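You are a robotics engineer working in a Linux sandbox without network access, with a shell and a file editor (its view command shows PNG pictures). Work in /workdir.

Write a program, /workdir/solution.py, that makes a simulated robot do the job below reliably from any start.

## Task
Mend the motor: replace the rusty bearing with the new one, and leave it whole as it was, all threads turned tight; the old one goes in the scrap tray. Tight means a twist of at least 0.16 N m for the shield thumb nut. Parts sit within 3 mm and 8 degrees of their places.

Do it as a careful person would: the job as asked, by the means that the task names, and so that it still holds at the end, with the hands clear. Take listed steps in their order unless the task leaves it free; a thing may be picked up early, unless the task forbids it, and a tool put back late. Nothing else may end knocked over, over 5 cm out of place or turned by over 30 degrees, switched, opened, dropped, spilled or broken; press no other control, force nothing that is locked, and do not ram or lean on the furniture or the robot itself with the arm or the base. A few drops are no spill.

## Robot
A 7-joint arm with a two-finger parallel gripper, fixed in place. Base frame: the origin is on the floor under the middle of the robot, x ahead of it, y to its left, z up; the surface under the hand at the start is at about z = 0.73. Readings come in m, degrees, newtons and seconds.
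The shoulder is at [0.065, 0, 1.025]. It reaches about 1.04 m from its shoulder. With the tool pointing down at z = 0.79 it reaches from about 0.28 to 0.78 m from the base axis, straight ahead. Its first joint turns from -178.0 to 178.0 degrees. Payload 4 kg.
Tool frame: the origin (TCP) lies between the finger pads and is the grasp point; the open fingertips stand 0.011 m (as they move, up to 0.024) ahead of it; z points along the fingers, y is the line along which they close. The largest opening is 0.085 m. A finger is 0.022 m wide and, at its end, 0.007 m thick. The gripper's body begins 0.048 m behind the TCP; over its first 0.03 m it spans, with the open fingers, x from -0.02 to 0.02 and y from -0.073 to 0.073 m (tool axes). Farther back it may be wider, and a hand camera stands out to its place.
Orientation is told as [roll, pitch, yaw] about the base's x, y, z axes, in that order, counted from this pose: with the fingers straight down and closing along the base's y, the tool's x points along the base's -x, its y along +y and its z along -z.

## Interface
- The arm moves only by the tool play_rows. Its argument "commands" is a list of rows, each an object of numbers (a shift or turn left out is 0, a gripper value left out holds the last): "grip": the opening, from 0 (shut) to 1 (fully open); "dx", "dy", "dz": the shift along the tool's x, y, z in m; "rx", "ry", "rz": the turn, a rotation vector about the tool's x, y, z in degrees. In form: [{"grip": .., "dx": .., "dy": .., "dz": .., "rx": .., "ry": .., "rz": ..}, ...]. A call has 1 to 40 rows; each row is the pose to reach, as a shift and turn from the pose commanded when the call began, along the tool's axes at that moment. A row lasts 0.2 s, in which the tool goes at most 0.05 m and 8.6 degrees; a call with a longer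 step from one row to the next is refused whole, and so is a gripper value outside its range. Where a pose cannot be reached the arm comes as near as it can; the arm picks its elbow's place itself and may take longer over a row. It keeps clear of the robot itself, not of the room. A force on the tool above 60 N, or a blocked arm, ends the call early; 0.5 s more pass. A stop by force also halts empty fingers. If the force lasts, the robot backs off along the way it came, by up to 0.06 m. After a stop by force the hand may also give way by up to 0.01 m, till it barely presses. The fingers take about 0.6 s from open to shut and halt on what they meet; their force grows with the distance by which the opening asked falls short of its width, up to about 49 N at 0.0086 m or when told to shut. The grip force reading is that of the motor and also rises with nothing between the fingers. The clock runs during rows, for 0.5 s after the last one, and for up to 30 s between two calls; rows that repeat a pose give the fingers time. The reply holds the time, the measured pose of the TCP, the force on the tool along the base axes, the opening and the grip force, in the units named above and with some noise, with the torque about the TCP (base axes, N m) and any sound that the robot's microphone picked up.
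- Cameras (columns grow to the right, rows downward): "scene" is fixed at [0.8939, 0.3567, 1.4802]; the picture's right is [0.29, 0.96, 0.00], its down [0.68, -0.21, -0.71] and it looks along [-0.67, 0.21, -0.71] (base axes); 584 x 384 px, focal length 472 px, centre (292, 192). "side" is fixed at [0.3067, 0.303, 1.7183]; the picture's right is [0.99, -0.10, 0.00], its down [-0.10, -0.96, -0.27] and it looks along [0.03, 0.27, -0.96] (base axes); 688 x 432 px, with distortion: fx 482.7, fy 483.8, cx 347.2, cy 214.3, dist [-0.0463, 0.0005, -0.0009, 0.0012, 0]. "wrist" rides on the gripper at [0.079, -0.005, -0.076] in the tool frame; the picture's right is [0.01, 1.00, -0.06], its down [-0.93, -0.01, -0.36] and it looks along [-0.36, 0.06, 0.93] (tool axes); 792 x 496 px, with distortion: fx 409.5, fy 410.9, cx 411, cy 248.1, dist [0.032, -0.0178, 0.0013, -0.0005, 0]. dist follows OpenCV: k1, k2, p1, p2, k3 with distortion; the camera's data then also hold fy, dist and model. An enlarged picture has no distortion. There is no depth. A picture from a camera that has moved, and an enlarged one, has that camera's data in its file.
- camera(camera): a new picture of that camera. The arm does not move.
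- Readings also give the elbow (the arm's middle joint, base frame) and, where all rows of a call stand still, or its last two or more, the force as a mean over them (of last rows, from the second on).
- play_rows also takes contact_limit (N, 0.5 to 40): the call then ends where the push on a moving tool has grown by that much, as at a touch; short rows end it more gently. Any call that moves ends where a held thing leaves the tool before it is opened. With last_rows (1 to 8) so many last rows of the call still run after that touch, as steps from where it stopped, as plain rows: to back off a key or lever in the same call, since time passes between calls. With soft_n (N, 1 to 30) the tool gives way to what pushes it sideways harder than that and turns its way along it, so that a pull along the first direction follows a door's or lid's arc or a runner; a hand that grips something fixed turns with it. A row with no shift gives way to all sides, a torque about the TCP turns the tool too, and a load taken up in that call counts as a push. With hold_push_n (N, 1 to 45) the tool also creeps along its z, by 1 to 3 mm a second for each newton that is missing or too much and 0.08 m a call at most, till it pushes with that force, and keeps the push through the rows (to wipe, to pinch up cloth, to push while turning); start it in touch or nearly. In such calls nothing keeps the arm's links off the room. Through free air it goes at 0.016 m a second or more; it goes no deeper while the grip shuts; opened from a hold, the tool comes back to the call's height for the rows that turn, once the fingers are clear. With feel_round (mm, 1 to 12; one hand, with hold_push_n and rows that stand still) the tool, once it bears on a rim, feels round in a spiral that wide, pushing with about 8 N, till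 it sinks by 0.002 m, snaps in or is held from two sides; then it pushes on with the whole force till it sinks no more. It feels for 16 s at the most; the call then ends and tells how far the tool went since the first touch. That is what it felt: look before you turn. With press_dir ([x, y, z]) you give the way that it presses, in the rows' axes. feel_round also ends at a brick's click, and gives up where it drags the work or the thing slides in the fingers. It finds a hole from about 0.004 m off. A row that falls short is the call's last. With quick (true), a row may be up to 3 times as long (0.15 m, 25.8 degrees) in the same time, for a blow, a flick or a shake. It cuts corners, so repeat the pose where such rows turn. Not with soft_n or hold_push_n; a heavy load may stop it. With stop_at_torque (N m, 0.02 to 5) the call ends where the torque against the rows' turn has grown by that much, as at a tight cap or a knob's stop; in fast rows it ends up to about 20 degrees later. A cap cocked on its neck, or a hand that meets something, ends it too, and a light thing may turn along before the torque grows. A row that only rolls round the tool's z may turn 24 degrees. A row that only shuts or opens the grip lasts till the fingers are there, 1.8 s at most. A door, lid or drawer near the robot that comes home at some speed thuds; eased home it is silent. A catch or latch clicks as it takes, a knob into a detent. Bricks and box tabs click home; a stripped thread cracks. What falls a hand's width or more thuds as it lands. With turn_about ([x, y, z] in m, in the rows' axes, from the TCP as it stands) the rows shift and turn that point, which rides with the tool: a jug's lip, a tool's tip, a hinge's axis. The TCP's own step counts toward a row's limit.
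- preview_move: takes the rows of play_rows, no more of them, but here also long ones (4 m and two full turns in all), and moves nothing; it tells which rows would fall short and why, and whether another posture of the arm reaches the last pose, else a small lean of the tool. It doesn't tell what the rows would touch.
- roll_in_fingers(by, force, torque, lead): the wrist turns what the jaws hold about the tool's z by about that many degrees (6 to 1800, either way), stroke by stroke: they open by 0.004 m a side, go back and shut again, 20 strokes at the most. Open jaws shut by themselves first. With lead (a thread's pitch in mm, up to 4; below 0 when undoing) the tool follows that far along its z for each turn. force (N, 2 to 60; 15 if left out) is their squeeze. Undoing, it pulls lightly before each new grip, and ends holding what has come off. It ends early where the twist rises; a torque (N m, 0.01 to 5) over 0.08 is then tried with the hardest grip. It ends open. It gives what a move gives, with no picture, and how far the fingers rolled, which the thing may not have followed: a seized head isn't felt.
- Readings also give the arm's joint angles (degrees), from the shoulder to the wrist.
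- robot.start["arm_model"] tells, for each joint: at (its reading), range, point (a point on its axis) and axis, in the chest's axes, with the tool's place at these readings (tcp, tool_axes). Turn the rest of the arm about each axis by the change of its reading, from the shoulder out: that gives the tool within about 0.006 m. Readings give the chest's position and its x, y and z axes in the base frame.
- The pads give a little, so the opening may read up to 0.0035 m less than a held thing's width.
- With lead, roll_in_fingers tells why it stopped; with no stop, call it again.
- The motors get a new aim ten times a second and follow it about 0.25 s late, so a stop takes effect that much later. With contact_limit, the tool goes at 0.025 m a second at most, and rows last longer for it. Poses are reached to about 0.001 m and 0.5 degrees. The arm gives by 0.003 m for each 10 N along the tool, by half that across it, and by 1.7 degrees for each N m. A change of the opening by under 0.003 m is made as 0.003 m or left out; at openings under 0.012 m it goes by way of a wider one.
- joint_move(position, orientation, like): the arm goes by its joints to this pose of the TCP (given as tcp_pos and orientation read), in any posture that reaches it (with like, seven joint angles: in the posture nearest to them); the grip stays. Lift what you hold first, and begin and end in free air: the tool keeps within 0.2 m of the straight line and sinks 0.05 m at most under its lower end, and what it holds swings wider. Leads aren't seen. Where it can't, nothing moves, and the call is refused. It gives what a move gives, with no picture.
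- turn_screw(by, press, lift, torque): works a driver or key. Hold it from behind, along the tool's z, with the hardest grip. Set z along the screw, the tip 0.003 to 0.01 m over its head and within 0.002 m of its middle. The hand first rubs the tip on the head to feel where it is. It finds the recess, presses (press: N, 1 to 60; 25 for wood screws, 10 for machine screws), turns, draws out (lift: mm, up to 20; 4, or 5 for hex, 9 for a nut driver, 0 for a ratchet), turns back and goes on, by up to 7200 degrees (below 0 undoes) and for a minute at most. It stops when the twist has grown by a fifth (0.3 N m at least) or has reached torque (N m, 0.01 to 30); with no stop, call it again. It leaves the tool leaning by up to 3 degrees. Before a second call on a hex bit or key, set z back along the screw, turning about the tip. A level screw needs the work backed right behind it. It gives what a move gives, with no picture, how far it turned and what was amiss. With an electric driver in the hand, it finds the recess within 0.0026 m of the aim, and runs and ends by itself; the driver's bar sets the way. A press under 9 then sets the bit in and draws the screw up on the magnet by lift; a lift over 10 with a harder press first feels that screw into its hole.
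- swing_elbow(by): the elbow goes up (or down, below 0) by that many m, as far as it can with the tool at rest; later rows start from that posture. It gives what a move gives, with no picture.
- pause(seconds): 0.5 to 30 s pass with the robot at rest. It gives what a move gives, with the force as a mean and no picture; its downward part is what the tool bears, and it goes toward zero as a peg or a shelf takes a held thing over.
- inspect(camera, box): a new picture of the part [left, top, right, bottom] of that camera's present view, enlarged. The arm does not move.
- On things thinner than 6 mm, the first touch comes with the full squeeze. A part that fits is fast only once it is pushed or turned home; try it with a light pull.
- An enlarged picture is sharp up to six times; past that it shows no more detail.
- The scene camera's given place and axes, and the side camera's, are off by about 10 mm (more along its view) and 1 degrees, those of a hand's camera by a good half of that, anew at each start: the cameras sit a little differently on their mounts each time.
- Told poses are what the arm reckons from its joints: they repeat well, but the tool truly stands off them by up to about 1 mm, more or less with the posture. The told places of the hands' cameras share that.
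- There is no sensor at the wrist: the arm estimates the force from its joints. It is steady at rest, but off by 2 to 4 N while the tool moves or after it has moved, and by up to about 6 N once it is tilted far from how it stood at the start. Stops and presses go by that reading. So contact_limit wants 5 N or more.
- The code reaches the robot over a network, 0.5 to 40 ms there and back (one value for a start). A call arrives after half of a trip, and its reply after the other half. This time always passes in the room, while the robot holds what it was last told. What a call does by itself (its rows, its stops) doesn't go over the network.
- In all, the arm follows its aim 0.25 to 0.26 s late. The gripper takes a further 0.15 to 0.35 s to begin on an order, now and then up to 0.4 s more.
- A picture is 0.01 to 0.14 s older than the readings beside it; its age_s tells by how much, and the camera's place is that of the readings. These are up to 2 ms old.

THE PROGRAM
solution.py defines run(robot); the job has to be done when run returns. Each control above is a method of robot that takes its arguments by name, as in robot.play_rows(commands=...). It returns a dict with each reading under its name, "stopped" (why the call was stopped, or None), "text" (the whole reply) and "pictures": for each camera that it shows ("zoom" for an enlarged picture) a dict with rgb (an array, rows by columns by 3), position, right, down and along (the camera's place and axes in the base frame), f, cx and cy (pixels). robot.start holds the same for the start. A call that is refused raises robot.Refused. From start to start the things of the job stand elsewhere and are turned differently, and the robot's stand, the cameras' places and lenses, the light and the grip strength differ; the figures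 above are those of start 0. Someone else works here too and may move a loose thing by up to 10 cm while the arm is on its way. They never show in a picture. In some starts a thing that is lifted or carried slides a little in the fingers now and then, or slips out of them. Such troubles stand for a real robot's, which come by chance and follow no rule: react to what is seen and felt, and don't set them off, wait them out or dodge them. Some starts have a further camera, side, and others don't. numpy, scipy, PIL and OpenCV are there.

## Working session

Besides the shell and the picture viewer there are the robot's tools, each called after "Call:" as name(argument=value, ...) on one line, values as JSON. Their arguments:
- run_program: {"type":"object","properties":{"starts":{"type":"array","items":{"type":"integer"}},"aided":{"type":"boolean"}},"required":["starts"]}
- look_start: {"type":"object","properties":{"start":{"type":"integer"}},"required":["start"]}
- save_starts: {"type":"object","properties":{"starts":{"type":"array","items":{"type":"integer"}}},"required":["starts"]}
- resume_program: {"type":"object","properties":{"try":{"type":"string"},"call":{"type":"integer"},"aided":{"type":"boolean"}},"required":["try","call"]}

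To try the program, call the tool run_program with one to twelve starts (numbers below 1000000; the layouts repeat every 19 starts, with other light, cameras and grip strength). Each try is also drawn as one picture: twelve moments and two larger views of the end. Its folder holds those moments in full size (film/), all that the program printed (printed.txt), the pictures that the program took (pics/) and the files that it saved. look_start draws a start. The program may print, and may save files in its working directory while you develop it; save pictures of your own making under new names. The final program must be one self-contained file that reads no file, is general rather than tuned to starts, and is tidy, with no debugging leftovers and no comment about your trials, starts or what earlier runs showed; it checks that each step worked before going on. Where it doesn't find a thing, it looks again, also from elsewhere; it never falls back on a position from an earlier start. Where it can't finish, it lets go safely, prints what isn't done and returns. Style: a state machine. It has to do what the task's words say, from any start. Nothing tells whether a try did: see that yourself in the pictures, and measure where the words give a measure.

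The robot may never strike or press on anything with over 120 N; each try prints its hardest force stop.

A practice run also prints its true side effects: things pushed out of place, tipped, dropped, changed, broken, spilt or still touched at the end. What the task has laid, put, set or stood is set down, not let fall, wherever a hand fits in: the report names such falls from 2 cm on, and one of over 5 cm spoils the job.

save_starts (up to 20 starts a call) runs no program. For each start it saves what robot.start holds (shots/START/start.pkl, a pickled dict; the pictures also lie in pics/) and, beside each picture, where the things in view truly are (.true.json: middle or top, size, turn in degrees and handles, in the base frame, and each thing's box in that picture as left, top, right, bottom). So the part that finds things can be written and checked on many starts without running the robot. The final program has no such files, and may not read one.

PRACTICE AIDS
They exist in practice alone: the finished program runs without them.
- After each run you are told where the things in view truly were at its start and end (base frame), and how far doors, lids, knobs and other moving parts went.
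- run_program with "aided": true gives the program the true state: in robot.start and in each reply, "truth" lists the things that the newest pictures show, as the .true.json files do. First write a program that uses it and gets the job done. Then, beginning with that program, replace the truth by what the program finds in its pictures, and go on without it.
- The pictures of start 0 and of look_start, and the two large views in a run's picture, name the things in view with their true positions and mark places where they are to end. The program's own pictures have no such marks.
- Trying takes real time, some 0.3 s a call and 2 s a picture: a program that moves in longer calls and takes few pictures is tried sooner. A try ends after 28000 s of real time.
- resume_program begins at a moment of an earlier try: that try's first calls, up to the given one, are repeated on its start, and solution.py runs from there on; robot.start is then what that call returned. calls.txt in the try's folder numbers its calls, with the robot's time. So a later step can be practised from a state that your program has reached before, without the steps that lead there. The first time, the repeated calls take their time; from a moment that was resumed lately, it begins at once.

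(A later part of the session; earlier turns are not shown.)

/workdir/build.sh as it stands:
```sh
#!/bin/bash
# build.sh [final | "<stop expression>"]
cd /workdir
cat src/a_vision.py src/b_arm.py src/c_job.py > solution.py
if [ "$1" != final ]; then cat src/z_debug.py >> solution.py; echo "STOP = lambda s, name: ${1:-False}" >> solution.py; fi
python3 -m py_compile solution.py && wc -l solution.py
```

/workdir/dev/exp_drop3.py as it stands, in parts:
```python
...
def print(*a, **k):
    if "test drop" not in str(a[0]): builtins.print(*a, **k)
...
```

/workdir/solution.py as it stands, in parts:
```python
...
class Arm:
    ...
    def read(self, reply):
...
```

```bash
cd /workdir && ./build.sh final && awk 'length>110' solution.py; rm -rf dev/src_final1; cp -r src dev/src_final1; md5sum solution.py
grep -n -i -e 'truth' -e 'open(' -e pickle -e 'log(' -e 'debug' -e 'test' -e 'print(' solution.py
python3 - <<'E'
import ast,re
src=open('/workdir/solution.py').read(); t=ast.parse(src)
names=set()
for n in ast.walk(t):
    if isinstance(n,(ast.FunctionDef,ast.ClassDef)): names.add(n.name)
    elif isinstance(n,(ast.Import,ast.ImportFrom)): names|={(a.asname or a.name) for a in n.names}
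    elif isinstance(n,ast.Name) and isinstance(n.ctx,ast.Store): names.add(n.id)
print('named once:',[n for n in sorted(names) if len(re.findall(r'\b'+re.escape(n)+r'\b',src,re.I))<2])
E
```

```text
1606 solution.py
5e5d24282c28019b79d34eb9b34b05fc  solution.py
409:    gx, gy = slopes(np.log(colours + 15))
758:                print(f"{state.name}, {self.part.name if self.part else 'motor'}: {trouble}")
1022:        print("The motor is mended.")
1063:        print("Not done:", "; ".join(undone) or "the last check")
named once: []
```

Call:
run_program(starts=[300,301,302,303,304,305,306,307,308,309,310,311])

```text
start 300: the program ran to its end; ended at 1121 s after 625 calls; force stops 0; side effects: none; picture: runs/040_start300/film.png
truly, at the start (base frame, m): new bearing middle [0.52, 0.39, 0.754], turned 3.0 degrees; motor end shield middle [0.363, 0.476, 0.813], turned 3.0 degrees; motor fan middle [0.362, 0.482, 0.838], turned 3.0 degrees; shield thumb nut middle [0.305, 0.473, 0.817], turned 131.0 degrees; shield thumb nut middle [0.421, 0.479, 0.816], turned 92.0 degrees; shaft cap middle [0.363, 0.476, 0.867], turned 3.0 degrees; motor scrap top [0.638, 0.397, 0.753], turned 3.0 degrees; fan motor middle [0.363, 0.476, 0.809], turned 3.0 degrees; blue shirt middle [-0.129, 0.63, 0.785], its own corners (two of the hem, then the upper outer ends) [[-0.036, 0.644, 0.745], [-0.139, 0.61, 0.743], [-0.057, 0.764, 0.753], [-0.057, 0.575, 0.742]], the middle of its top edge [-0.241, 0.656, 0.746], 12% lying open; motor job board middle [0.363, 0.467, 0.743], turned 3.0 degrees; washing basket middle [-0.139, 0.652, 0.779], turned 93.0 degrees
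truly, at the end (base frame, m): new bearing middle [0.363, 0.476, 0.812], turned 3.0 degrees; motor end shield middle [0.363, 0.476, 0.813], turned 3.0 degrees; motor fan middle [0.362, 0.482, 0.838], turned 3.0 degrees; shield thumb nut middle [0.305, 0.473, 0.816], turned -130.0 degrees; shield thumb nut middle [0.421, 0.478, 0.816], turned 173.0 degrees; shaft cap middle [0.363, 0.476, 0.867], turned 49.0 degrees; rusty bearing middle [0.64, 0.398, 0.758], turned 93.0 degrees; motor scrap top [0.638, 0.398, 0.753], turned 3.0 degrees; fan motor middle [0.363, 0.476, 0.809], turned 3.0 degrees; motor job board middle [0.363, 0.467, 0.743], turned 3.0 degrees; motor leaflet middle [0.387, 0.762, 0.87], turned 2.0 degrees; scrap tray middle [0.638, 0.398, 0.76], turned 3.0 degrees
The motor is mended.

start 301: the program ran to its end; ended at 1548 s after 855 calls; force stops 0; side effects: none; picture: runs/040_start301/film.png
truly, at the start (base frame, m): new bearing middle [0.462, 0.351, 0.75], turned -4.0 degrees; motor end shield middle [0.312, 0.455, 0.812], turned -4.0 degrees; motor fan middle [0.313, 0.461, 0.838], turned -4.0 degrees; shield thumb nut middle [0.251, 0.459, 0.817], turned 37.0 degrees; shaft cap middle [0.312, 0.455, 0.869], turned -4.0 degrees; motor scrap top [0.583, 0.342, 0.748], turned 176.0 degrees; fan motor middle [0.312, 0.455, 0.808], turned -4.0 degrees; motor job board middle [0.311, 0.445, 0.739], turned -4.0 degrees
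truly, at the end (base frame, m): new bearing middle [0.311, 0.453, 0.811], turned -2.0 degrees; motor end shield middle [0.311, 0.453, 0.812], turned -6.0 degrees; motor fan middle [0.312, 0.459, 0.838], turned -8.0 degrees; shield thumb nut middle [0.25, 0.459, 0.815], turned 4.0 degrees; shield thumb nut middle [0.372, 0.446, 0.815], turned -110.0 degrees; shaft cap middle [0.311, 0.453, 0.869], turned 98.0 degrees; rusty bearing middle [0.585, 0.342, 0.753], turned 82.0 degrees; motor scrap top [0.583, 0.342, 0.748], turned 176.0 degrees; fan motor middle [0.311, 0.453, 0.808], turned -6.0 degrees; motor job board middle [0.311, 0.445, 0.739], turned -4.0 degrees; motor leaflet middle [0.315, 0.747, 0.865], turned -3.0 degrees; scrap tray middle [0.583, 0.342, 0.755], turned 176.0 degrees
TAKE_OFF, second nut: stopped in row 1: the held thing left the tool; the commanded pose is now the measured one
FETCH, second nut: stopped in row 6: the held thing left the tool; the commanded pose is now the measured one
FETCH, fan: stopped in row 4: the held thing left the tool; the commanded pose is now the measured one
SECURE, cap: stopped in row 1: the held thing left the tool; the commanded pose is now the measured one
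The motor is mended.

start 302: the program ran to its end; ended at 1157 s after 664 calls; force stops 0; side effects: none; picture: runs/040_start302/film.png
truly, at the start (base frame, m): new bearing middle [0.492, 0.391, 0.749], turned 4.0 degrees; motor end shield middle [0.332, 0.478, 0.812], turned 4.0 degrees; motor fan middle [0.331, 0.485, 0.839], turned 4.0 degrees; shield thumb nut middle [0.393, 0.483, 0.816], turned -52.0 degrees; shaft cap middle [0.332, 0.478, 0.869], turned 4.0 degrees; motor scrap top [0.611, 0.4, 0.748], turned 4.0 degrees
truly, at the end (base frame, m): new bearing middle [0.331, 0.478, 0.811], turned 5.0 degrees; motor end shield middle [0.332, 0.478, 0.812], turned 3.0 degrees; motor fan middle [0.331, 0.484, 0.839], turned 5.0 degrees; shield thumb nut middle [0.27, 0.474, 0.815], turned -30.0 degrees; shield thumb nut middle [0.393, 0.481, 0.815], turned -77.0 degrees; shaft cap middle [0.331, 0.477, 0.869], turned 118.0 degrees; rusty bearing middle [0.613, 0.4, 0.753], turned 94.0 degrees; motor scrap top [0.611, 0.4, 0.748], turned 4.0 degrees; fan motor middle [0.331, 0.477, 0.808], turned 4.0 degrees; motor job board middle [0.332, 0.469, 0.738], turned 4.0 degrees; scrap tray middle [0.611, 0.4, 0.756], turned 4.0 degrees; motor leaflet middle [0.428, 0.823, 0.865], turned 4.0 degrees
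The motor is mended.

start 303: the program ran to its end; ended at 1594 s after 814 calls; force stops 0; side effects: none; picture: runs/040_start303/film.png
truly, at the start (base frame, m): new bearing middle [0.286, -0.502, 0.739], turned -97.0 degrees; motor end shield middle [0.398, -0.359, 0.796], turned -97.0 degrees; motor fan middle [0.404, -0.36, 0.82], turned -97.0 degrees; shield thumb nut middle [0.392, -0.414, 0.798], turned -97.0 degrees; shaft cap middle [0.398, -0.359, 0.848], turned -97.0 degrees; motor scrap top [0.272, -0.622, 0.738], turned -97.0 degrees; fan motor middle [0.398, -0.359, 0.792], turned -97.0 degrees; motor job board middle [0.389, -0.358, 0.729], turned -97.0 degrees; scrap tray middle [0.272, -0.622, 0.745], turned -97.0 degrees
truly, at the end (base frame, m): new bearing middle [0.397, -0.359, 0.795], turned -97.0 degrees; motor end shield middle [0.397, -0.36, 0.796], turned -98.0 degrees; motor fan middle [0.403, -0.36, 0.82], turned -98.0 degrees; shield thumb nut middle [0.405, -0.304, 0.798], turned -85.0 degrees; shield thumb nut middle [0.389, -0.414, 0.798], turned -102.0 degrees; shaft cap middle [0.397, -0.359, 0.848], turned -57.0 degrees; rusty bearing middle [0.271, -0.624, 0.743], turned -7.0 degrees; motor scrap top [0.272, -0.622, 0.738], turned -97.0 degrees; fan motor middle [0.397, -0.359, 0.792], turned -98.0 degrees; motor job board middle [0.389, -0.358, 0.729], turned -97.0 degrees; motor leaflet middle [0.696, -0.443, 0.856], turned -102.0 degrees; scrap tray middle [0.272, -0.622, 0.745], turned -97.0 degrees
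SECURE, first nut: it does not come tight
SECURE, second nut: it does not come tight
The motor is mended.

start 304: the program ran to its end; ended at 1180 s after 651 calls; force stops 0; side effects: none; picture: runs/040_start304/film.png
truly, at the start (base frame, m): new bearing middle [0.418, 0.512, 0.747], turned 9.0 degrees; motor end shield middle [0.254, 0.585, 0.806], turned 9.0 degrees; motor fan middle [0.253, 0.592, 0.831], turned 9.0 degrees; shaft cap middle [0.254, 0.585, 0.859], turned 9.0 degrees; motor scrap top [0.533, 0.531, 0.746], turned 9.0 degrees
truly, at the end (base frame, m): new bearing middle [0.253, 0.585, 0.805], turned 10.0 degrees; motor end shield middle [0.254, 0.585, 0.806], turned 9.0 degrees; motor fan middle [0.252, 0.592, 0.831], turned 10.0 degrees; shield thumb nut middle [0.196, 0.576, 0.808], turned -169.0 degrees; shaft cap middle [0.253, 0.585, 0.859], turned 38.0 degrees; rusty bearing middle [0.535, 0.53, 0.751], turned 99.0 degrees; motor scrap top [0.533, 0.531, 0.746], turned 9.0 degrees; fan motor middle [0.253, 0.585, 0.802], turned 9.0 degrees; motor job board middle [0.256, 0.576, 0.736], turned 9.0 degrees; scrap tray middle [0.533, 0.531, 0.753], turned 9.0 degrees; motor leaflet middle [0.227, 0.923, 0.863], turned -2.0 degrees
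The motor is mended.

start 305: the program ran to its end; ended at 1182 s after 670 calls; force stops 0; side effects: none; picture: runs/040_start305/film.png
truly, at the start (base frame, m): new bearing middle [0.235, 0.486, 0.745], turned 57.0 degrees; motor end shield middle [0.083, 0.636, 0.819], turned 15.0 degrees; motor fan middle [0.082, 0.643, 0.846], turned 15.0 degrees; shield thumb nut middle [0.024, 0.621, 0.824], turned -38.0 degrees; shaft cap middle [0.083, 0.636, 0.876], turned 15.0 degrees; motor scrap top [0.368, 0.616, 0.755], turned 15.0 degrees; fan motor middle [0.083, 0.636, 0.815], turned 15.0 degrees; motor job board middle [0.086, 0.627, 0.746], turned 15.0 degrees
truly, at the end (base frame, m): new bearing middle [0.084, 0.637, 0.818], turned 147.0 degrees; motor end shield middle [0.084, 0.637, 0.819], turned 15.0 degrees; motor fan middle [0.082, 0.643, 0.846], turned 15.0 degrees; shield thumb nut middle [0.024, 0.621, 0.822], turned 75.0 degrees; shaft cap middle [0.083, 0.637, 0.876], turned -122.0 degrees; rusty bearing middle [0.37, 0.617, 0.76], turned 105.0 degrees; motor scrap top [0.368, 0.617, 0.755], turned 15.0 degrees; fan motor middle [0.083, 0.637, 0.815], turned 15.0 degrees; motor job board middle [0.086, 0.628, 0.746], turned 15.0 degrees; motor leaflet middle [0.111, 0.932, 0.873], turned 21.0 degrees; scrap tray middle [0.368, 0.617, 0.762], turned 15.0 degrees
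MOUNT, cap: it has slid in the fingers
The motor is mended.

start 306: the program ran to its end; ended at 1191 s after 648 calls; force stops 0; side effects: none; picture: runs/040_start306/film.png
truly, at the start (base frame, m): new bearing middle [0.584, 0.349, 0.745], turned -8.0 degrees; motor end shield middle [0.451, 0.468, 0.807], turned -8.0 degrees; motor fan middle [0.452, 0.475, 0.833], turned -8.0 degrees; shield thumb nut middle [0.511, 0.46, 0.81], turned -8.0 degrees; shaft cap middle [0.451, 0.468, 0.863], turned -8.0 degrees; motor scrap top [0.699, 0.332, 0.744], turned -8.0 degrees; fan motor middle [0.451, 0.468, 0.803], turned -8.0 degrees; motor job board middle [0.45, 0.459, 0.734], turned -8.0 degrees; scrap tray middle [0.699, 0.332, 0.751], turned -8.0 degrees
truly, at the end (base frame, m): new bearing middle [0.452, 0.469, 0.806], turned -8.0 degrees; motor end shield middle [0.452, 0.469, 0.807], turned -8.0 degrees; motor fan middle [0.453, 0.476, 0.833], turned -8.0 degrees; shield thumb nut middle [0.392, 0.478, 0.81], turned -61.0 degrees; shield thumb nut middle [0.512, 0.46, 0.81], turned -176.0 degrees; shaft cap middle [0.452, 0.469, 0.863], turned 23.0 degrees; rusty bearing middle [0.701, 0.332, 0.749], turned 82.0 degrees; motor scrap top [0.7, 0.333, 0.744], turned -8.0 degrees; fan motor middle [0.452, 0.469, 0.803], turned -8.0 degrees; motor job board middle [0.45, 0.459, 0.734], turned -8.0 degrees; motor leaflet middle [0.425, 0.763, 0.861], turned -13.0 degrees; scrap tray middle [0.7, 0.333, 0.751], turned -8.0 degrees
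The motor is mended.

start 307: the program ran to its end; ended at 1320 s after 697 calls; force stops 0; side effects: none; picture: runs/040_start307/film.png
truly, at the start (base frame, m): new bearing middle [0.532, 0.345, 0.755], turned -3.0 degrees; motor end shield middle [0.378, 0.449, 0.818], turned -3.0 degrees; motor fan middle [0.378, 0.456, 0.845], turned -3.0 degrees; shield thumb nut middle [0.439, 0.446, 0.821], turned -3.0 degrees; shaft cap middle [0.378, 0.449, 0.876], turned -3.0 degrees; motor scrap top [0.657, 0.346, 0.754], turned -177.0 degrees; fan motor middle [0.378, 0.449, 0.814], turned -3.0 degrees; motor job board middle [0.377, 0.439, 0.744], turned -3.0 degrees
truly, at the end (base frame, m): new bearing middle [0.378, 0.45, 0.817], turned -17.0 degrees; motor end shield middle [0.378, 0.45, 0.818], turned -3.0 degrees; motor fan middle [0.378, 0.456, 0.845], turned -2.0 degrees; shield thumb nut middle [0.316, 0.452, 0.821], turned 148.0 degrees; shield thumb nut middle [0.439, 0.446, 0.821], turned 9.0 degrees; shaft cap middle [0.378, 0.449, 0.876], turned 35.0 degrees; rusty bearing middle [0.658, 0.346, 0.759], turned 93.0 degrees; motor scrap top [0.657, 0.346, 0.754], turned -177.0 degrees; fan motor middle [0.378, 0.449, 0.814], turned -3.0 degrees; motor job board middle [0.377, 0.439, 0.744], turned -3.0 degrees; motor leaflet middle [0.364, 0.716, 0.871], turned -1.0 degrees; scrap tray middle [0.657, 0.346, 0.761], turned -177.0 degrees
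The motor is mended.

start 308: the program ran to its end; ended at 1043 s after 602 calls; force stops 0; side effects: none; picture: runs/040_start308/film.png
truly, at the start (base frame, m): new bearing middle [0.455, 0.327, 0.751], turned -3.0 degrees; motor end shield middle [0.303, 0.433, 0.814], turned -3.0 degrees; motor fan middle [0.303, 0.44, 0.841], turned -3.0 degrees; shield thumb nut middle [0.364, 0.43, 0.818], turned 11.0 degrees; shaft cap middle [0.303, 0.433, 0.871], turned -3.0 degrees; motor scrap top [0.585, 0.326, 0.75], turned -167.0 degrees; fan motor middle [0.303, 0.433, 0.81], turned -3.0 degrees; motor job board middle [0.302, 0.423, 0.741], turned -3.0 degrees; motor leaflet middle [0.32, 0.752, 0.868], turned -3.0 degrees
truly, at the end (base frame, m): new bearing middle [0.303, 0.434, 0.813], turned -15.0 degrees; motor end shield middle [0.303, 0.434, 0.814], turned -3.0 degrees; motor fan middle [0.303, 0.441, 0.841], turned -3.0 degrees; shield thumb nut middle [0.241, 0.437, 0.817], turned -140.0 degrees; shield thumb nut middle [0.364, 0.431, 0.817], turned -95.0 degrees; shaft cap middle [0.303, 0.434, 0.871], turned 24.0 degrees; rusty bearing middle [0.587, 0.327, 0.756], turned 103.0 degrees; motor scrap top [0.585, 0.326, 0.75], turned -167.0 degrees; fan motor middle [0.303, 0.434, 0.81], turned -3.0 degrees; motor job board middle [0.302, 0.423, 0.741], turned -3.0 degrees; motor leaflet middle [0.32, 0.752, 0.868], turned -3.0 degrees; scrap tray middle [0.585, 0.326, 0.758], turned -167.0 degrees
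The motor is mended.

start 309: the program ran to its end; ended at 1151 s after 686 calls; force stops 0; side effects: none; picture: runs/040_start309/film.png
truly, at the start (base frame, m): new bearing middle [0.352, 0.492, 0.749], turned 12.0 degrees; motor end shield middle [0.178, 0.554, 0.809], turned 12.0 degrees; motor fan middle [0.176, 0.56, 0.835], turned 12.0 degrees; shield thumb nut middle [0.235, 0.566, 0.814], turned 176.0 degrees; shaft cap middle [0.178, 0.554, 0.864], turned 12.0 degrees; motor scrap top [0.486, 0.514, 0.748], turned 4.0 degrees; fan motor middle [0.178, 0.554, 0.805], turned 12.0 degrees; motor job board middle [0.18, 0.544, 0.739], turned 12.0 degrees; scrap tray middle [0.486, 0.514, 0.755], turned 4.0 degrees
truly, at the end (base frame, m): new bearing middle [0.177, 0.553, 0.808], turned 15.0 degrees; motor end shield middle [0.177, 0.553, 0.809], turned 12.0 degrees; motor fan middle [0.175, 0.559, 0.835], turned 12.0 degrees; shield thumb nut middle [0.119, 0.54, 0.812], turned 25.0 degrees; shield thumb nut middle [0.234, 0.565, 0.812], turned -173.0 degrees; shaft cap middle [0.177, 0.553, 0.864], turned 49.0 degrees; rusty bearing middle [0.488, 0.515, 0.753], turned 91.0 degrees; motor scrap top [0.486, 0.514, 0.748], turned 4.0 degrees; fan motor middle [0.177, 0.553, 0.805], turned 12.0 degrees; motor job board middle [0.179, 0.544, 0.739], turned 12.0 degrees; motor leaflet middle [0.21, 0.912, 0.866], turned 5.0 degrees; scrap tray middle [0.486, 0.514, 0.755], turned 4.0 degrees
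MOUNT, cap: it has slid in the fingers
The motor is mended.

start 310: the program ran to its end; ended at 1272 s after 695 calls; force stops 0; side effects: none; picture: runs/040_start310/film.png
truly, at the start (base frame, m): new bearing middle [0.525, 0.511, 0.748], turned 5.0 degrees; motor end shield middle [0.361, 0.596, 0.81], turned 5.0 degrees; motor fan middle [0.36, 0.603, 0.837], turned 5.0 degrees; shield thumb nut middle [0.3, 0.592, 0.813], turned 5.0 degrees; shield thumb nut middle [0.421, 0.601, 0.814], turned -15.0 degrees; shaft cap middle [0.361, 0.596, 0.867], turned 5.0 degrees; motor scrap top [0.657, 0.526, 0.748], turned -69.0 degrees; fan motor middle [0.361, 0.596, 0.806], turned 5.0 degrees; motor job board middle [0.361, 0.587, 0.737], turned 5.0 degrees
truly, at the end (base frame, m): new bearing middle [0.361, 0.597, 0.809], turned 15.0 degrees; motor end shield middle [0.361, 0.598, 0.81], turned 4.0 degrees; motor fan middle [0.36, 0.604, 0.837], turned 4.0 degrees; shield thumb nut middle [0.3, 0.593, 0.813], turned 107.0 degrees; shield thumb nut middle [0.421, 0.601, 0.813], turned -116.0 degrees; shaft cap middle [0.361, 0.597, 0.867], turned 3.0 degrees; rusty bearing middle [0.655, 0.526, 0.753], turned 21.0 degrees; motor scrap top [0.657, 0.527, 0.748], turned -69.0 degrees; fan motor middle [0.361, 0.597, 0.806], turned 4.0 degrees; motor job board middle [0.361, 0.588, 0.737], turned 4.0 degrees; motor leaflet middle [0.267, 0.883, 0.864], turned 12.0 degrees; scrap tray middle [0.657, 0.527, 0.755], turned -69.0 degrees
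The motor is mended.

start 311: the program ran to its end; ended at 1748 s after 935 calls; force stops 0; side effects: motor body was pushed out of place; picture: runs/040_start311/film.png
truly, at the start (base frame, m): new bearing middle [0.532, 0.406, 0.753], turned 5.0 degrees; motor end shield middle [0.367, 0.487, 0.812], turned 5.0 degrees; motor fan middle [0.367, 0.494, 0.837], turned 5.0 degrees; shield thumb nut middle [0.309, 0.483, 0.815], turned 5.0 degrees; shield thumb nut middle [0.425, 0.492, 0.817], turned -18.0 degrees; shaft cap middle [0.367, 0.487, 0.866], turned 5.0 degrees; motor scrap top [0.652, 0.403, 0.752], turned -177.0 degrees; fan motor middle [0.367, 0.487, 0.808], turned 5.0 degrees; motor job board middle [0.368, 0.478, 0.742], turned 5.0 degrees; scrap tray middle [0.652, 0.403, 0.76], turned -177.0 degrees
truly, at the end (base frame, m): new bearing middle [0.311, 0.436, 0.811], turned -63.0 degrees; motor end shield middle [0.312, 0.435, 0.812], turned -63.0 degrees; motor fan middle [0.306, 0.432, 0.837], turned 117.0 degrees; shield thumb nut middle [0.338, 0.384, 0.815], turned 56.0 degrees; shaft cap middle [0.311, 0.436, 0.866], turned 50.0 degrees; rusty bearing middle [0.654, 0.402, 0.757], turned 93.0 degrees; motor scrap top [0.652, 0.403, 0.752], turned -177.0 degrees; fan motor middle [0.311, 0.436, 0.808], turned -63.0 degrees; motor job board middle [0.368, 0.478, 0.742], turned 5.0 degrees; motor leaflet middle [0.407, 0.765, 0.869], turned 1.0 degrees; scrap tray middle [0.652, 0.403, 0.76], turned -177.0 degrees
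SECURE, first nut: the fingers met something on their way down
SECURE, first nut: the fingers met something on their way down
MOUNT, first nut: the motor is not to be seen
The motor is mended.
```

View /workdir/runs/040_start311/film.png

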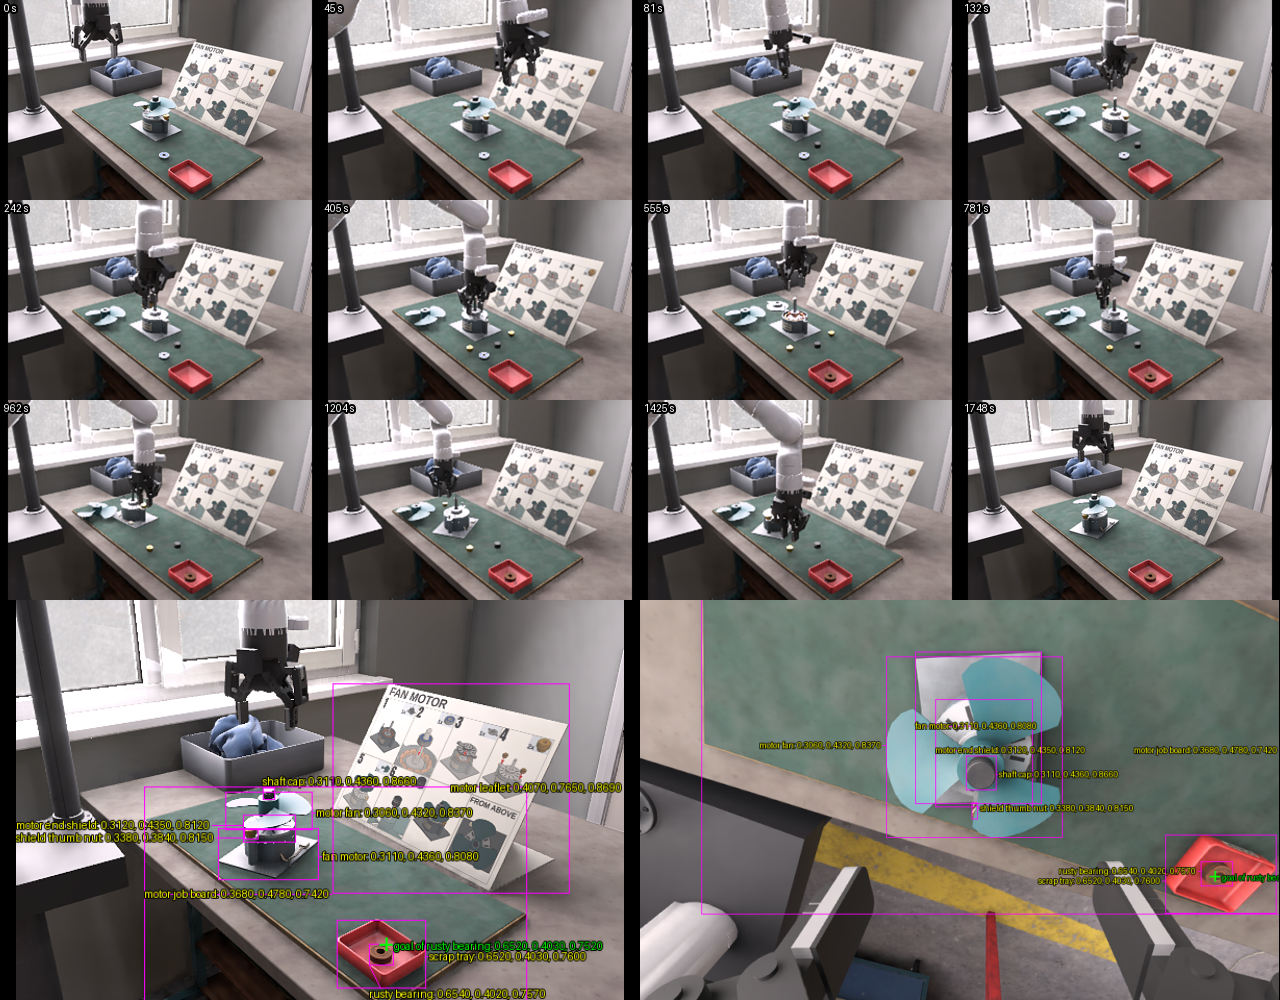

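```bash
cd /workdir/runs/040_start311 && ls && wc calls.txt && sed -n '400,403p' calls.txt | cut -c1-400; grep -n roll_in calls.txt | cut -c1-200 | head -20; ls pics | wc -l
```

```text
calls.txt
film
film.png
pics
printed.txt
solution.py
  935  3740 20180 calls.txt
400 621.0 s play_rows
401 621.8 s play_rows
402 622.9 s play_rows
403 625.0 s play_rows
428:428 729.0 s roll_in_fingers
435:435 745.3 s roll_in_fingers
442:442 761.6 s roll_in_fingers
449:449 781.2 s roll_in_fingers
455:455 802.7 s roll_in_fingers
462:462 821.8 s roll_in_fingers
468:468 834.7 s roll_in_fingers
475:475 851.0 s roll_in_fingers
504:504 892.6 s roll_in_fingers
511:511 913.2 s roll_in_fingers
517:517 941.2 s roll_in_fingers
524:524 961.7 s roll_in_fingers
530:530 974.8 s roll_in_fingers
704:704 1331.6 s roll_in_fingers
713:713 1350.1 s roll_in_fingers
722:722 1369.1 s roll_in_fingers
729:729 1389.1 s roll_in_fingers
735:735 1405.8 s roll_in_fingers
799:799 1549.4 s roll_in_fingers
808:808 1567.8 s roll_in_fingers
314
```

```bash
cd /workdir && cat dev/exp_tight.py dev/tight.py; for s in runs/040*; do echo -n "$(grep -c roll_in $s/calls.txt) "; done; echo; for s in runs/031* runs/030*; do echo -n "$(grep -c roll_in $s/calls.txt) "; done; echo; ./build.sh 'name == "fetch" and s.part is s.nuts[1] or name == "recover" and s.part is s.nuts[0] and s.new.secured'
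```

```text
def _yaw(J, nut):
    t = min((t for t in _S["truth"] if t["name"] == "shield thumb nut"), key=lambda t: apart(np.array(t["centre"]), J.seat(nut).at))
    m = [t for t in _S["truth"] if t["name"] == "fan motor"]
    return t["yaw"], m[0]["yaw"] if m else None
def _exp(J, _):
    arm = J.arm; out = []
    for rep in range(2):
        for nut in J.nuts:
            J.part = nut; arm.grip(J.opening(NUT)); J.locate_motor(); d = {"y0": _yaw(J, nut)}
            J.reach_for_nut(nut, 71, J.motor.yaw - STROKE / 2); J.strokes(2, -1, firm=True); J.strokes(1, -1)
            nut.pose = replace(J.seat(nut), at=J.seat(nut).at + (2.0 if rep == 0 else 0.9) * MM * UP)
            n0 = len(_REC)
            try: J.tighten(nut); d["ok"] = True
            except Setback as e: d["ok"] = str(e)
            keep = _S["truth"]; d["rolls"] = []
            for n, k, r in _REC[n0:]:
                if n == "roll_in_fingers": _S["truth"] = r["truth"]; d["rolls"].append((r.get("fingers rolled"), r.get("strokes"), (r["stopped"] or "-")[-30:], _yaw(J, nut), r["orientation"][2]))
            _S["truth"] = keep
            d["end"] = _yaw(J, nut); d["rolled"] = _REC[-1][2].get("fingers rolled")
            J.reach_for_nut(nut, 69, J.motor.yaw); arm.grip(0); d["grip"] = _REC[-1][2]["grip_force"]; curve = []
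            for step in [-2] * 4 + [-8] * 4 + [2] * 20:
                arm.twirl([(-PITCH * step / 360, step, None)])
                r = _REC[-1][2]; curve.append((step, r["wrist_torque"][2], *_yaw(J, nut), wrap(heading_of(arm.axes) - heading_of(arm.aim_axes))))
            d["curve"] = curve; out.append(d); pickle.dump(out, open("tight.pkl", "wb"))
            arm.grip(J.opening(NUT)); arm.rise(J.clear_height())
    raise KeyboardInterrupt
Repair.unscrew = _exp
import pickle,sys,glob,numpy as np
w=lambda a:(a+180)%360-180
for f in sorted(glob.glob(f'runs/{sys.argv[1]}_*/tight.pkl')):
    D=pickle.load(open(f,'rb')); A=[];T=[]
    rel=lambda y:w(y[1]-y[0])
    for d in D:
        c=np.array(d['curve'],float)[10:]; A+=list(w(c[:,3]-c[:,2])); T+=list(c[:,1])
    A,T=np.array(A),np.array(T)
    bins=[(a,T[(A>=a)&(A<a+5)]) for a in range(-15,45,5)]
    m=A>2; p=np.polyfit(A[m],T[m],1)
    print(f.split('/')[1],'grip',D[0]['grip'],'fit',p.round(4),'sd',np.std(T[m]-np.polyval(p,A[m])).round(3),' '.join(f'{a}:{t.mean():.2f}' for a,t in bins if len(t)))
    for d in D: print('    ',d['ok'] is True,int(w(d['end'][1]-d['y0'][1])),[(int(a),'T' if 'asked' in c else c,int(rel(y))) for a,b,c,y,o in d['rolls']],round(np.mean([c[1] for c in d['curve'][-3:]]),2))
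9 18 7 33 11 9 8 16 5 8 8 24 
10 8 8 7 10 12 4 10 9 10 6 11 11 5 12 4 13 11 16 14 13 0 6 7 
1666 solution.py
```

Call:
run_program(starts=[311,303], aided=true)

```text
start 311: the program ran to its end; ended at 831 s after 477 calls; force stops 0; side effects: motor nut1 is still touched; picture: runs/041_start311/film.png
truly, at the start (base frame, m): new bearing middle [0.532, 0.406, 0.753], turned 5.0 degrees; motor end shield middle [0.367, 0.487, 0.812], turned 5.0 degrees; motor fan middle [0.367, 0.494, 0.837], turned 5.0 degrees; shield thumb nut middle [0.309, 0.483, 0.815], turned 5.0 degrees; shield thumb nut middle [0.425, 0.492, 0.817], turned -18.0 degrees; shaft cap middle [0.367, 0.487, 0.866], turned 5.0 degrees; motor scrap top [0.652, 0.403, 0.752], turned -177.0 degrees; fan motor middle [0.367, 0.487, 0.808], turned 5.0 degrees; motor job board middle [0.368, 0.478, 0.742], turned 5.0 degrees; scrap tray middle [0.652, 0.403, 0.76], turned -177.0 degrees
truly, at the end (base frame, m): new bearing middle [0.366, 0.485, 0.811], turned 4.0 degrees; motor end shield middle [0.367, 0.485, 0.812], turned 4.0 degrees; motor fan middle [0.203, 0.378, 0.77], turned 5.0 degrees; shield thumb nut middle [0.308, 0.48, 0.815], turned 133.0 degrees; shield thumb nut middle [0.48, 0.39, 0.908], turned -71.0 degrees; shaft cap middle [0.503, 0.471, 0.755], turned 51.0 degrees; rusty bearing middle [0.653, 0.404, 0.757], turned 93.0 degrees; motor scrap top [0.652, 0.403, 0.752], turned -177.0 degrees; fan motor middle [0.366, 0.485, 0.808], turned 4.0 degrees; motor job board middle [0.368, 0.478, 0.742], turned 5.0 degrees; scrap tray middle [0.652, 0.403, 0.76], turned -177.0 degrees; motor leaflet middle [0.407, 0.765, 0.869], turned 1.0 degrees
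stopped by hook
sim 830.8 real 1339 calls 477 pics 99

start 303: the program ran to its end; ended at 963 s after 509 calls; force stops 0; side effects: none; picture: runs/041_start303/film.png
truly, at the start (base frame, m): new bearing middle [0.286, -0.502, 0.739], turned -97.0 degrees; motor end shield middle [0.398, -0.359, 0.796], turned -97.0 degrees; motor fan middle [0.404, -0.36, 0.82], turned -97.0 degrees; shield thumb nut middle [0.392, -0.414, 0.798], turned -97.0 degrees; shaft cap middle [0.398, -0.359, 0.848], turned -97.0 degrees; motor scrap top [0.272, -0.622, 0.738], turned -97.0 degrees; fan motor middle [0.398, -0.359, 0.792], turned -97.0 degrees; motor job board middle [0.389, -0.358, 0.729], turned -97.0 degrees; scrap tray middle [0.272, -0.622, 0.745], turned -97.0 degrees
truly, at the end (base frame, m): new bearing middle [0.399, -0.357, 0.795], turned -95.0 degrees; motor end shield middle [0.399, -0.357, 0.796], turned -98.0 degrees; motor fan middle [0.356, -0.164, 0.755], turned -97.0 degrees; shield thumb nut middle [0.406, -0.301, 0.798], turned -82.0 degrees; shield thumb nut middle [0.274, -0.443, 0.742], turned -159.0 degrees; shaft cap middle [0.347, -0.483, 0.741], turned -57.0 degrees; rusty bearing middle [0.272, -0.625, 0.743], turned -7.0 degrees; motor scrap top [0.272, -0.622, 0.738], turned -97.0 degrees; fan motor middle [0.398, -0.357, 0.792], turned -97.0 degrees; motor job board middle [0.389, -0.358, 0.729], turned -97.0 degrees; motor leaflet middle [0.696, -0.443, 0.856], turned -102.0 degrees; scrap tray middle [0.272, -0.622, 0.745], turned -97.0 degrees
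SECURE, first nut: it does not come tight
stopped by hook
sim 963.1 real 1649 calls 509 pics 89
```

```bash
cd /workdir && cat > dev/rolls.py <<'E'
import pickle,sys,glob,numpy as np
for f in sorted(sum((glob.glob(f'/workdir/runs/{a}*/rec.pkl') for a in sys.argv[1:]),[])):
    R=pickle.load(open(f,'rb')); print(f.split('/')[-2]); t=0
    for n,k,r in R:
        if isinstance(r,str): continue
        if n=='roll_in_fingers':
            T=r.get('truth') or []; p=np.array(r['tcp_pos'])
            nut=[x for x in T if x['name']=='shield thumb nut' and np.linalg.norm((x['centre']-p)[:2])<.02]; m=[x for x in T if x['name']=='fan motor']
            print('  F',k['force'],'dt %.1f'%(r['t']-t),'rolled',r.get('fingers rolled'),(r['stopped'] or '-')[:60],'| w %.1f'%(r['gripper_width']*1e3),'Tz',r['wrist_torque'][2],[x['yaw'] for x in nut],[(x['centre'][:2],x['yaw']) for x in m])
        t=r.get('t',t)
E
python3 dev/rolls.py 041; python3 - <<'E'
import pickle
R=pickle.load(open('/workdir/runs/041_start303/rec.pkl','rb'))
L=[r for n,k,r in R if n=='roll_in_fingers']
print(L[-1]['text'][:900]); print([k for k in L[-1]])
E
python3 dev/tight.py 026 | cut -c1-260;  python3 dev/tight.py 027 | cut -c1-260
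```

```text
041_start303
  F 20 dt 8.0 rolled 110.0 - | w 30.7 Tz -0.01 [-71.0] [([0.399, -0.359], -97.0)]
  F 20 dt 7.9 rolled 110.0 - | w 31.3 Tz 0.09 [179.0] [([0.399, -0.359], -97.0)]
  F 20 dt 7.8 rolled 110.0 - | w 31.3 Tz 0.17 [70.0] [([0.399, -0.358], -97.0)]
  F 20 dt 7.8 rolled 110.0 - | w 30.7 Tz 0.0 [-41.0] [([0.399, -0.358], -97.0)]
  F 20 dt 16.1 rolled 61.0 the twist at the wrist rose to the torque asked for | w 30.7 Tz 0.15 [-73.0] [([0.398, -0.358], -97.0)]
  F 20 dt 8.5 rolled 110.0 - | w 30.7 Tz 0.14 [-78.0] [([0.398, -0.358], -97.0)]
  F 20 dt 11.1 rolled 2.0 the twist at the wrist rose to the torque asked for | w 30.7 Tz 0.16 [-78.0] [([0.398, -0.358], -97.0)]
  F 20 dt 7.9 rolled 110.0 - | w 30.1 Tz 0.08 [-79.0] [([0.399, -0.358], -97.0)]
  F 35 dt 17.0 rolled 110.0 - | w 30.1 Tz 0.17 [-80.0] [([0.399, -0.357], -97.0)]
  F 35 dt 17.3 rolled 110.0 - | w 30.1 Tz 0.1 [-81.0] [([0.399, -0.357], -97.0)]
  F 35 dt 7.8 rolled 110.0 - | w 30.1 Tz 0.0 [-82.0] [([0.398, -0.357], -97.0)]
  F 35 dt 17.1 rolled 110.0 - | w 30.1 Tz -0.12 [-82.0] [([0.398, -0.357], -97.0)]
041_start311
  F 20 dt 7.8 rolled 110.0 - | w 31.2 Tz 0.01 [-119.0] [([0.368, 0.485], 5.0)]
  F 20 dt 15.0 rolled 72.0 the twist at the wrist rose to the torque asked for | w 31.7 Tz -0.05 [133.0] [([0.366, 0.485], 5.0)]
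  F 20 dt 11.3 rolled 1.0 the twist at the wrist rose to the torque asked for | w 31.7 Tz 0.04 [133.0] [([0.366, 0.485], 4.0)]
t: 955.0
tcp_pos: [0.4052, -0.3018, 0.822]
orientation: [0.1, 0.1, 32.0]
contact_force: [1.3, -1.8, 0.8]
mean force: [1.23, -1.72, 0.8]
wrist_torque: [0.16, 0.24, -0.12]
gripper_width: 0.0301
grip_force: 0.0
joint angles: [-15.6, 40.8, 39.9, 102.8, -33.6, 49.0, -76.6]
elbow: [0.3261, -0.0809, 1.341]
chest position: [0.0001, -0.0, 1.0248]
chest axes: [[1.0, 0.0, 0.0], [0.0, 1.0, 0.0], [0.0, 0.0, 1.0]]
fingers rolled: 110.0
strokes: 3
['stopped', 'text', 't', 'tcp_pos', 'orientation', 'contact_force', 'mean force', 'wrist_torque', 'gripper_width', 'grip_force', 'joint angles', 'elbow', 'chest position', 'chest axes', 'fingers rolled', 'strokes', 'truth', 'pictures']
026_start100 grip 39.5 fit [0.001  0.2379] sd 0.101 -15:0.11 -10:0.09 -5:0.13 0:0.17 5:0.17 10:0.28 15:0.32 20:0.24
027_start100 grip 40.2 fit [-3.000e-04  3.629e-01] sd 0.107 10:0.31 15:0.34 20:0.48 25:0.31
     True 0 [(389, 'T', 19), (11, 'T', 26), (1, 'T', 26)] 0.23
027_start102 grip 89.6 fit [ 0.0145 -0.0546] sd 0.173 -10:0.04 -5:0.12 0:0.12 5:0.21 10:0.01 15:0.18 20:0.29 25:0.25 30:0.49 35:0.49 40:0.54
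     True -2 [(341, 'T', 17), (10, 'T', 33), (10, 'T', 51), (0, 'T', 54)] 0.6
     True -1 [(720, '-', 19), (331, 'T', 16), (10, 'T', 27), (13, 'T', 45), (0, 'T', 46)] 0.59
     True 1 [(312, 'T', 27), (0, 'T', 26)] 0.13
     True -2 [(331, 'T', 21), (7, 'T', 42)] 0.46
027_start105 grip 49.4 fit [0.0172 0.107 ] sd 0.123 -15:-0.01 -10:0.02 -5:0.10 0:0.17 5:0.22 10:0.31
     True 0 [(352, 'T', 19), (2, 'T', 20)] 0.19
     True 1 [(684, 'T', 17), (2, 'T', 20)] 0.5
     True 0 [(352, 'T', 16), (1, 'T', 21)] 0.33
     True 0 [(352, 'T', 16), (2, 'T', 18)] 0.21
027_start44 grip 33.0 fit [0.011  0.1588] sd 0.071 -15:0.05 -10:0.09 -5:0.17 0:0.21 5:0.25 10:0.27 15:0.30 20:0.40 25:0.48 30:0.54 35:0.55
     True 0 [(384, 'T', 29), (11, 'T', 34), (0, 'T', 34)] 0.56
     True 0 [(710, 'T', 13), (2, 'T', 17)] 0.36
     True 0 [(312, 'T', 18), (7, 'T', 26)] 0.39
     True 0 [(350, 'T', 21), (1, 'T', 19)] 0.33
027_start46 grip 71.7 fit [ 0.0132 -0.0171] sd 0.114 -15:0.02 -10:-0.04 -5:0.00 0:0.07 5:0.08 10:0.14 15:0.21
     True 0 [(371, 'T', 21), (1, 'T', 19)] 0.19
     True 0 [(330, 'T', 17), (8, 'T', 28)] 0.14
     True 0 [(332, 'T', 15), (1, 'T', 27)] 0.19
     True 1 [(331, 'T', 16), (1, 'T', 18)] 0.2Traceback (most recent call last):
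  File "/workdir/dev/tight.py", line 12, in <module>
    for d in D: print('    ',d['ok'] is True,int(w(d['end'][1]-d['y0'][1])),[(int(a),'T' if 'asked' in c else c,int(rel(y))) for a,b,c,y,o in d['rolls']],round(np.mean([c[1] for c in d['curve'][-3:]]),2))
                                                                                                                                              ~^^^^^^^^^
KeyError: 'rolls'
```

```bash
cd /workdir/runs/040_start311 && awk '$1>=410 && $1<=535' calls.txt | awk '{printf "%s:%s:%s ", $1,$2,substr($4,1,4)}'; echo; ls pics | sed -n '1,12p' | tr '\n' ' '; ls film
```

```text
410:632.5:join 411:634.2:play 412:647.3:play 413:660.1:play 414:672.9:play 415:685.9:play 416:698.9:play 417:707.8:play 418:708.5:play 419:709.6:play 420:711.7:play 421:712.6:play 422:714.4:play 423:715.1:play 424:716.2:play 425:718.3:play 426:719.0:join 427:720.8:play 428:729.0:roll 429:729.7:play 430:730.9:play 431:732.8:play 432:733.5:join 433:735.4:play 434:737.1:play 435:745.3:roll 436:746.0:play 437:747.2:play 438:749.1:play 439:749.8:join 440:751.7:play 441:753.4:play 442:761.6:roll 443:762.4:play 444:763.1:play 445:765.0:play 446:765.7:join 447:767.6:play 448:769.3:play 449:781.2:roll 450:781.9:play 451:783.3:play 452:784.6:play 453:785.4:join 454:787.1:play 455:802.7:roll 456:803.4:play 457:804.6:play 458:806.5:play 459:807.2:join 460:809.1:play 461:810.8:play 462:821.8:roll 463:822.5:play 464:823.7:play 465:824.5:play 466:825.2:join 467:826.9:play 468:834.7:roll 469:835.4:play 470:836.6:play 471:838.5:play 472:839.3:join 473:841.3:play 474:843.0:play 475:851.0:roll 476:851.7:play 477:853.4:play 478:855.3:play 479:856.0:join 480:857.9:play 481:859.8:play 482:860.5:play 483:861.2:play 484:862.3:play 485:864.4:play 486:865.1:join 487:866.1:paus 488:866.1:came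 489:866.3:insp 490:868.4:play 491:869.4:paus 492:869.4:came 493:869.5:insp 494:870.2:play 495:871.3:play 496:872.2:play 497:876.5:play 498:878.3:play 499:879.0:play 500:880.1:play 501:882.2:play 502:883.0:join 503:884.7:play 504:892.6:roll 505:893.3:play 506:894.5:play 507:896.4:play 508:897.1:join 509:899.2:play 510:900.9:play 511:913.2:roll 512:913.9:play 513:914.6:play 514:915.3:play 515:916.0:join 516:917.8:play 517:941.2:roll 518:941.9:play 519:943.1:play 520:945.0:play 521:945.8:join 522:947.7:play 523:949.4:play 524:961.7:roll 525:962.4:play 526:963.6:play 527:964.5:play 528:965.3:join 529:967.0:play 530:974.8:roll 531:975.5:play 532:976.7:play 533:978.6:play 534:979.4:join 535:981.3:play 
000_scene.json 000_scene.png 000_side.json 000_side.png 000_wrist.json 000_wrist.png 002_side.json 002_side.png 003_scene.json 003_scene.png 007_wrist.json 007_wrist.png 00_0s.png
01_45s.png
02_81s.png
03_132s.png
04_242s.png
05_405s.png
06_555s.png
07_781s.png
08_962s.png
09_1204s.png
10_1425s.png
11_1748s.png
```

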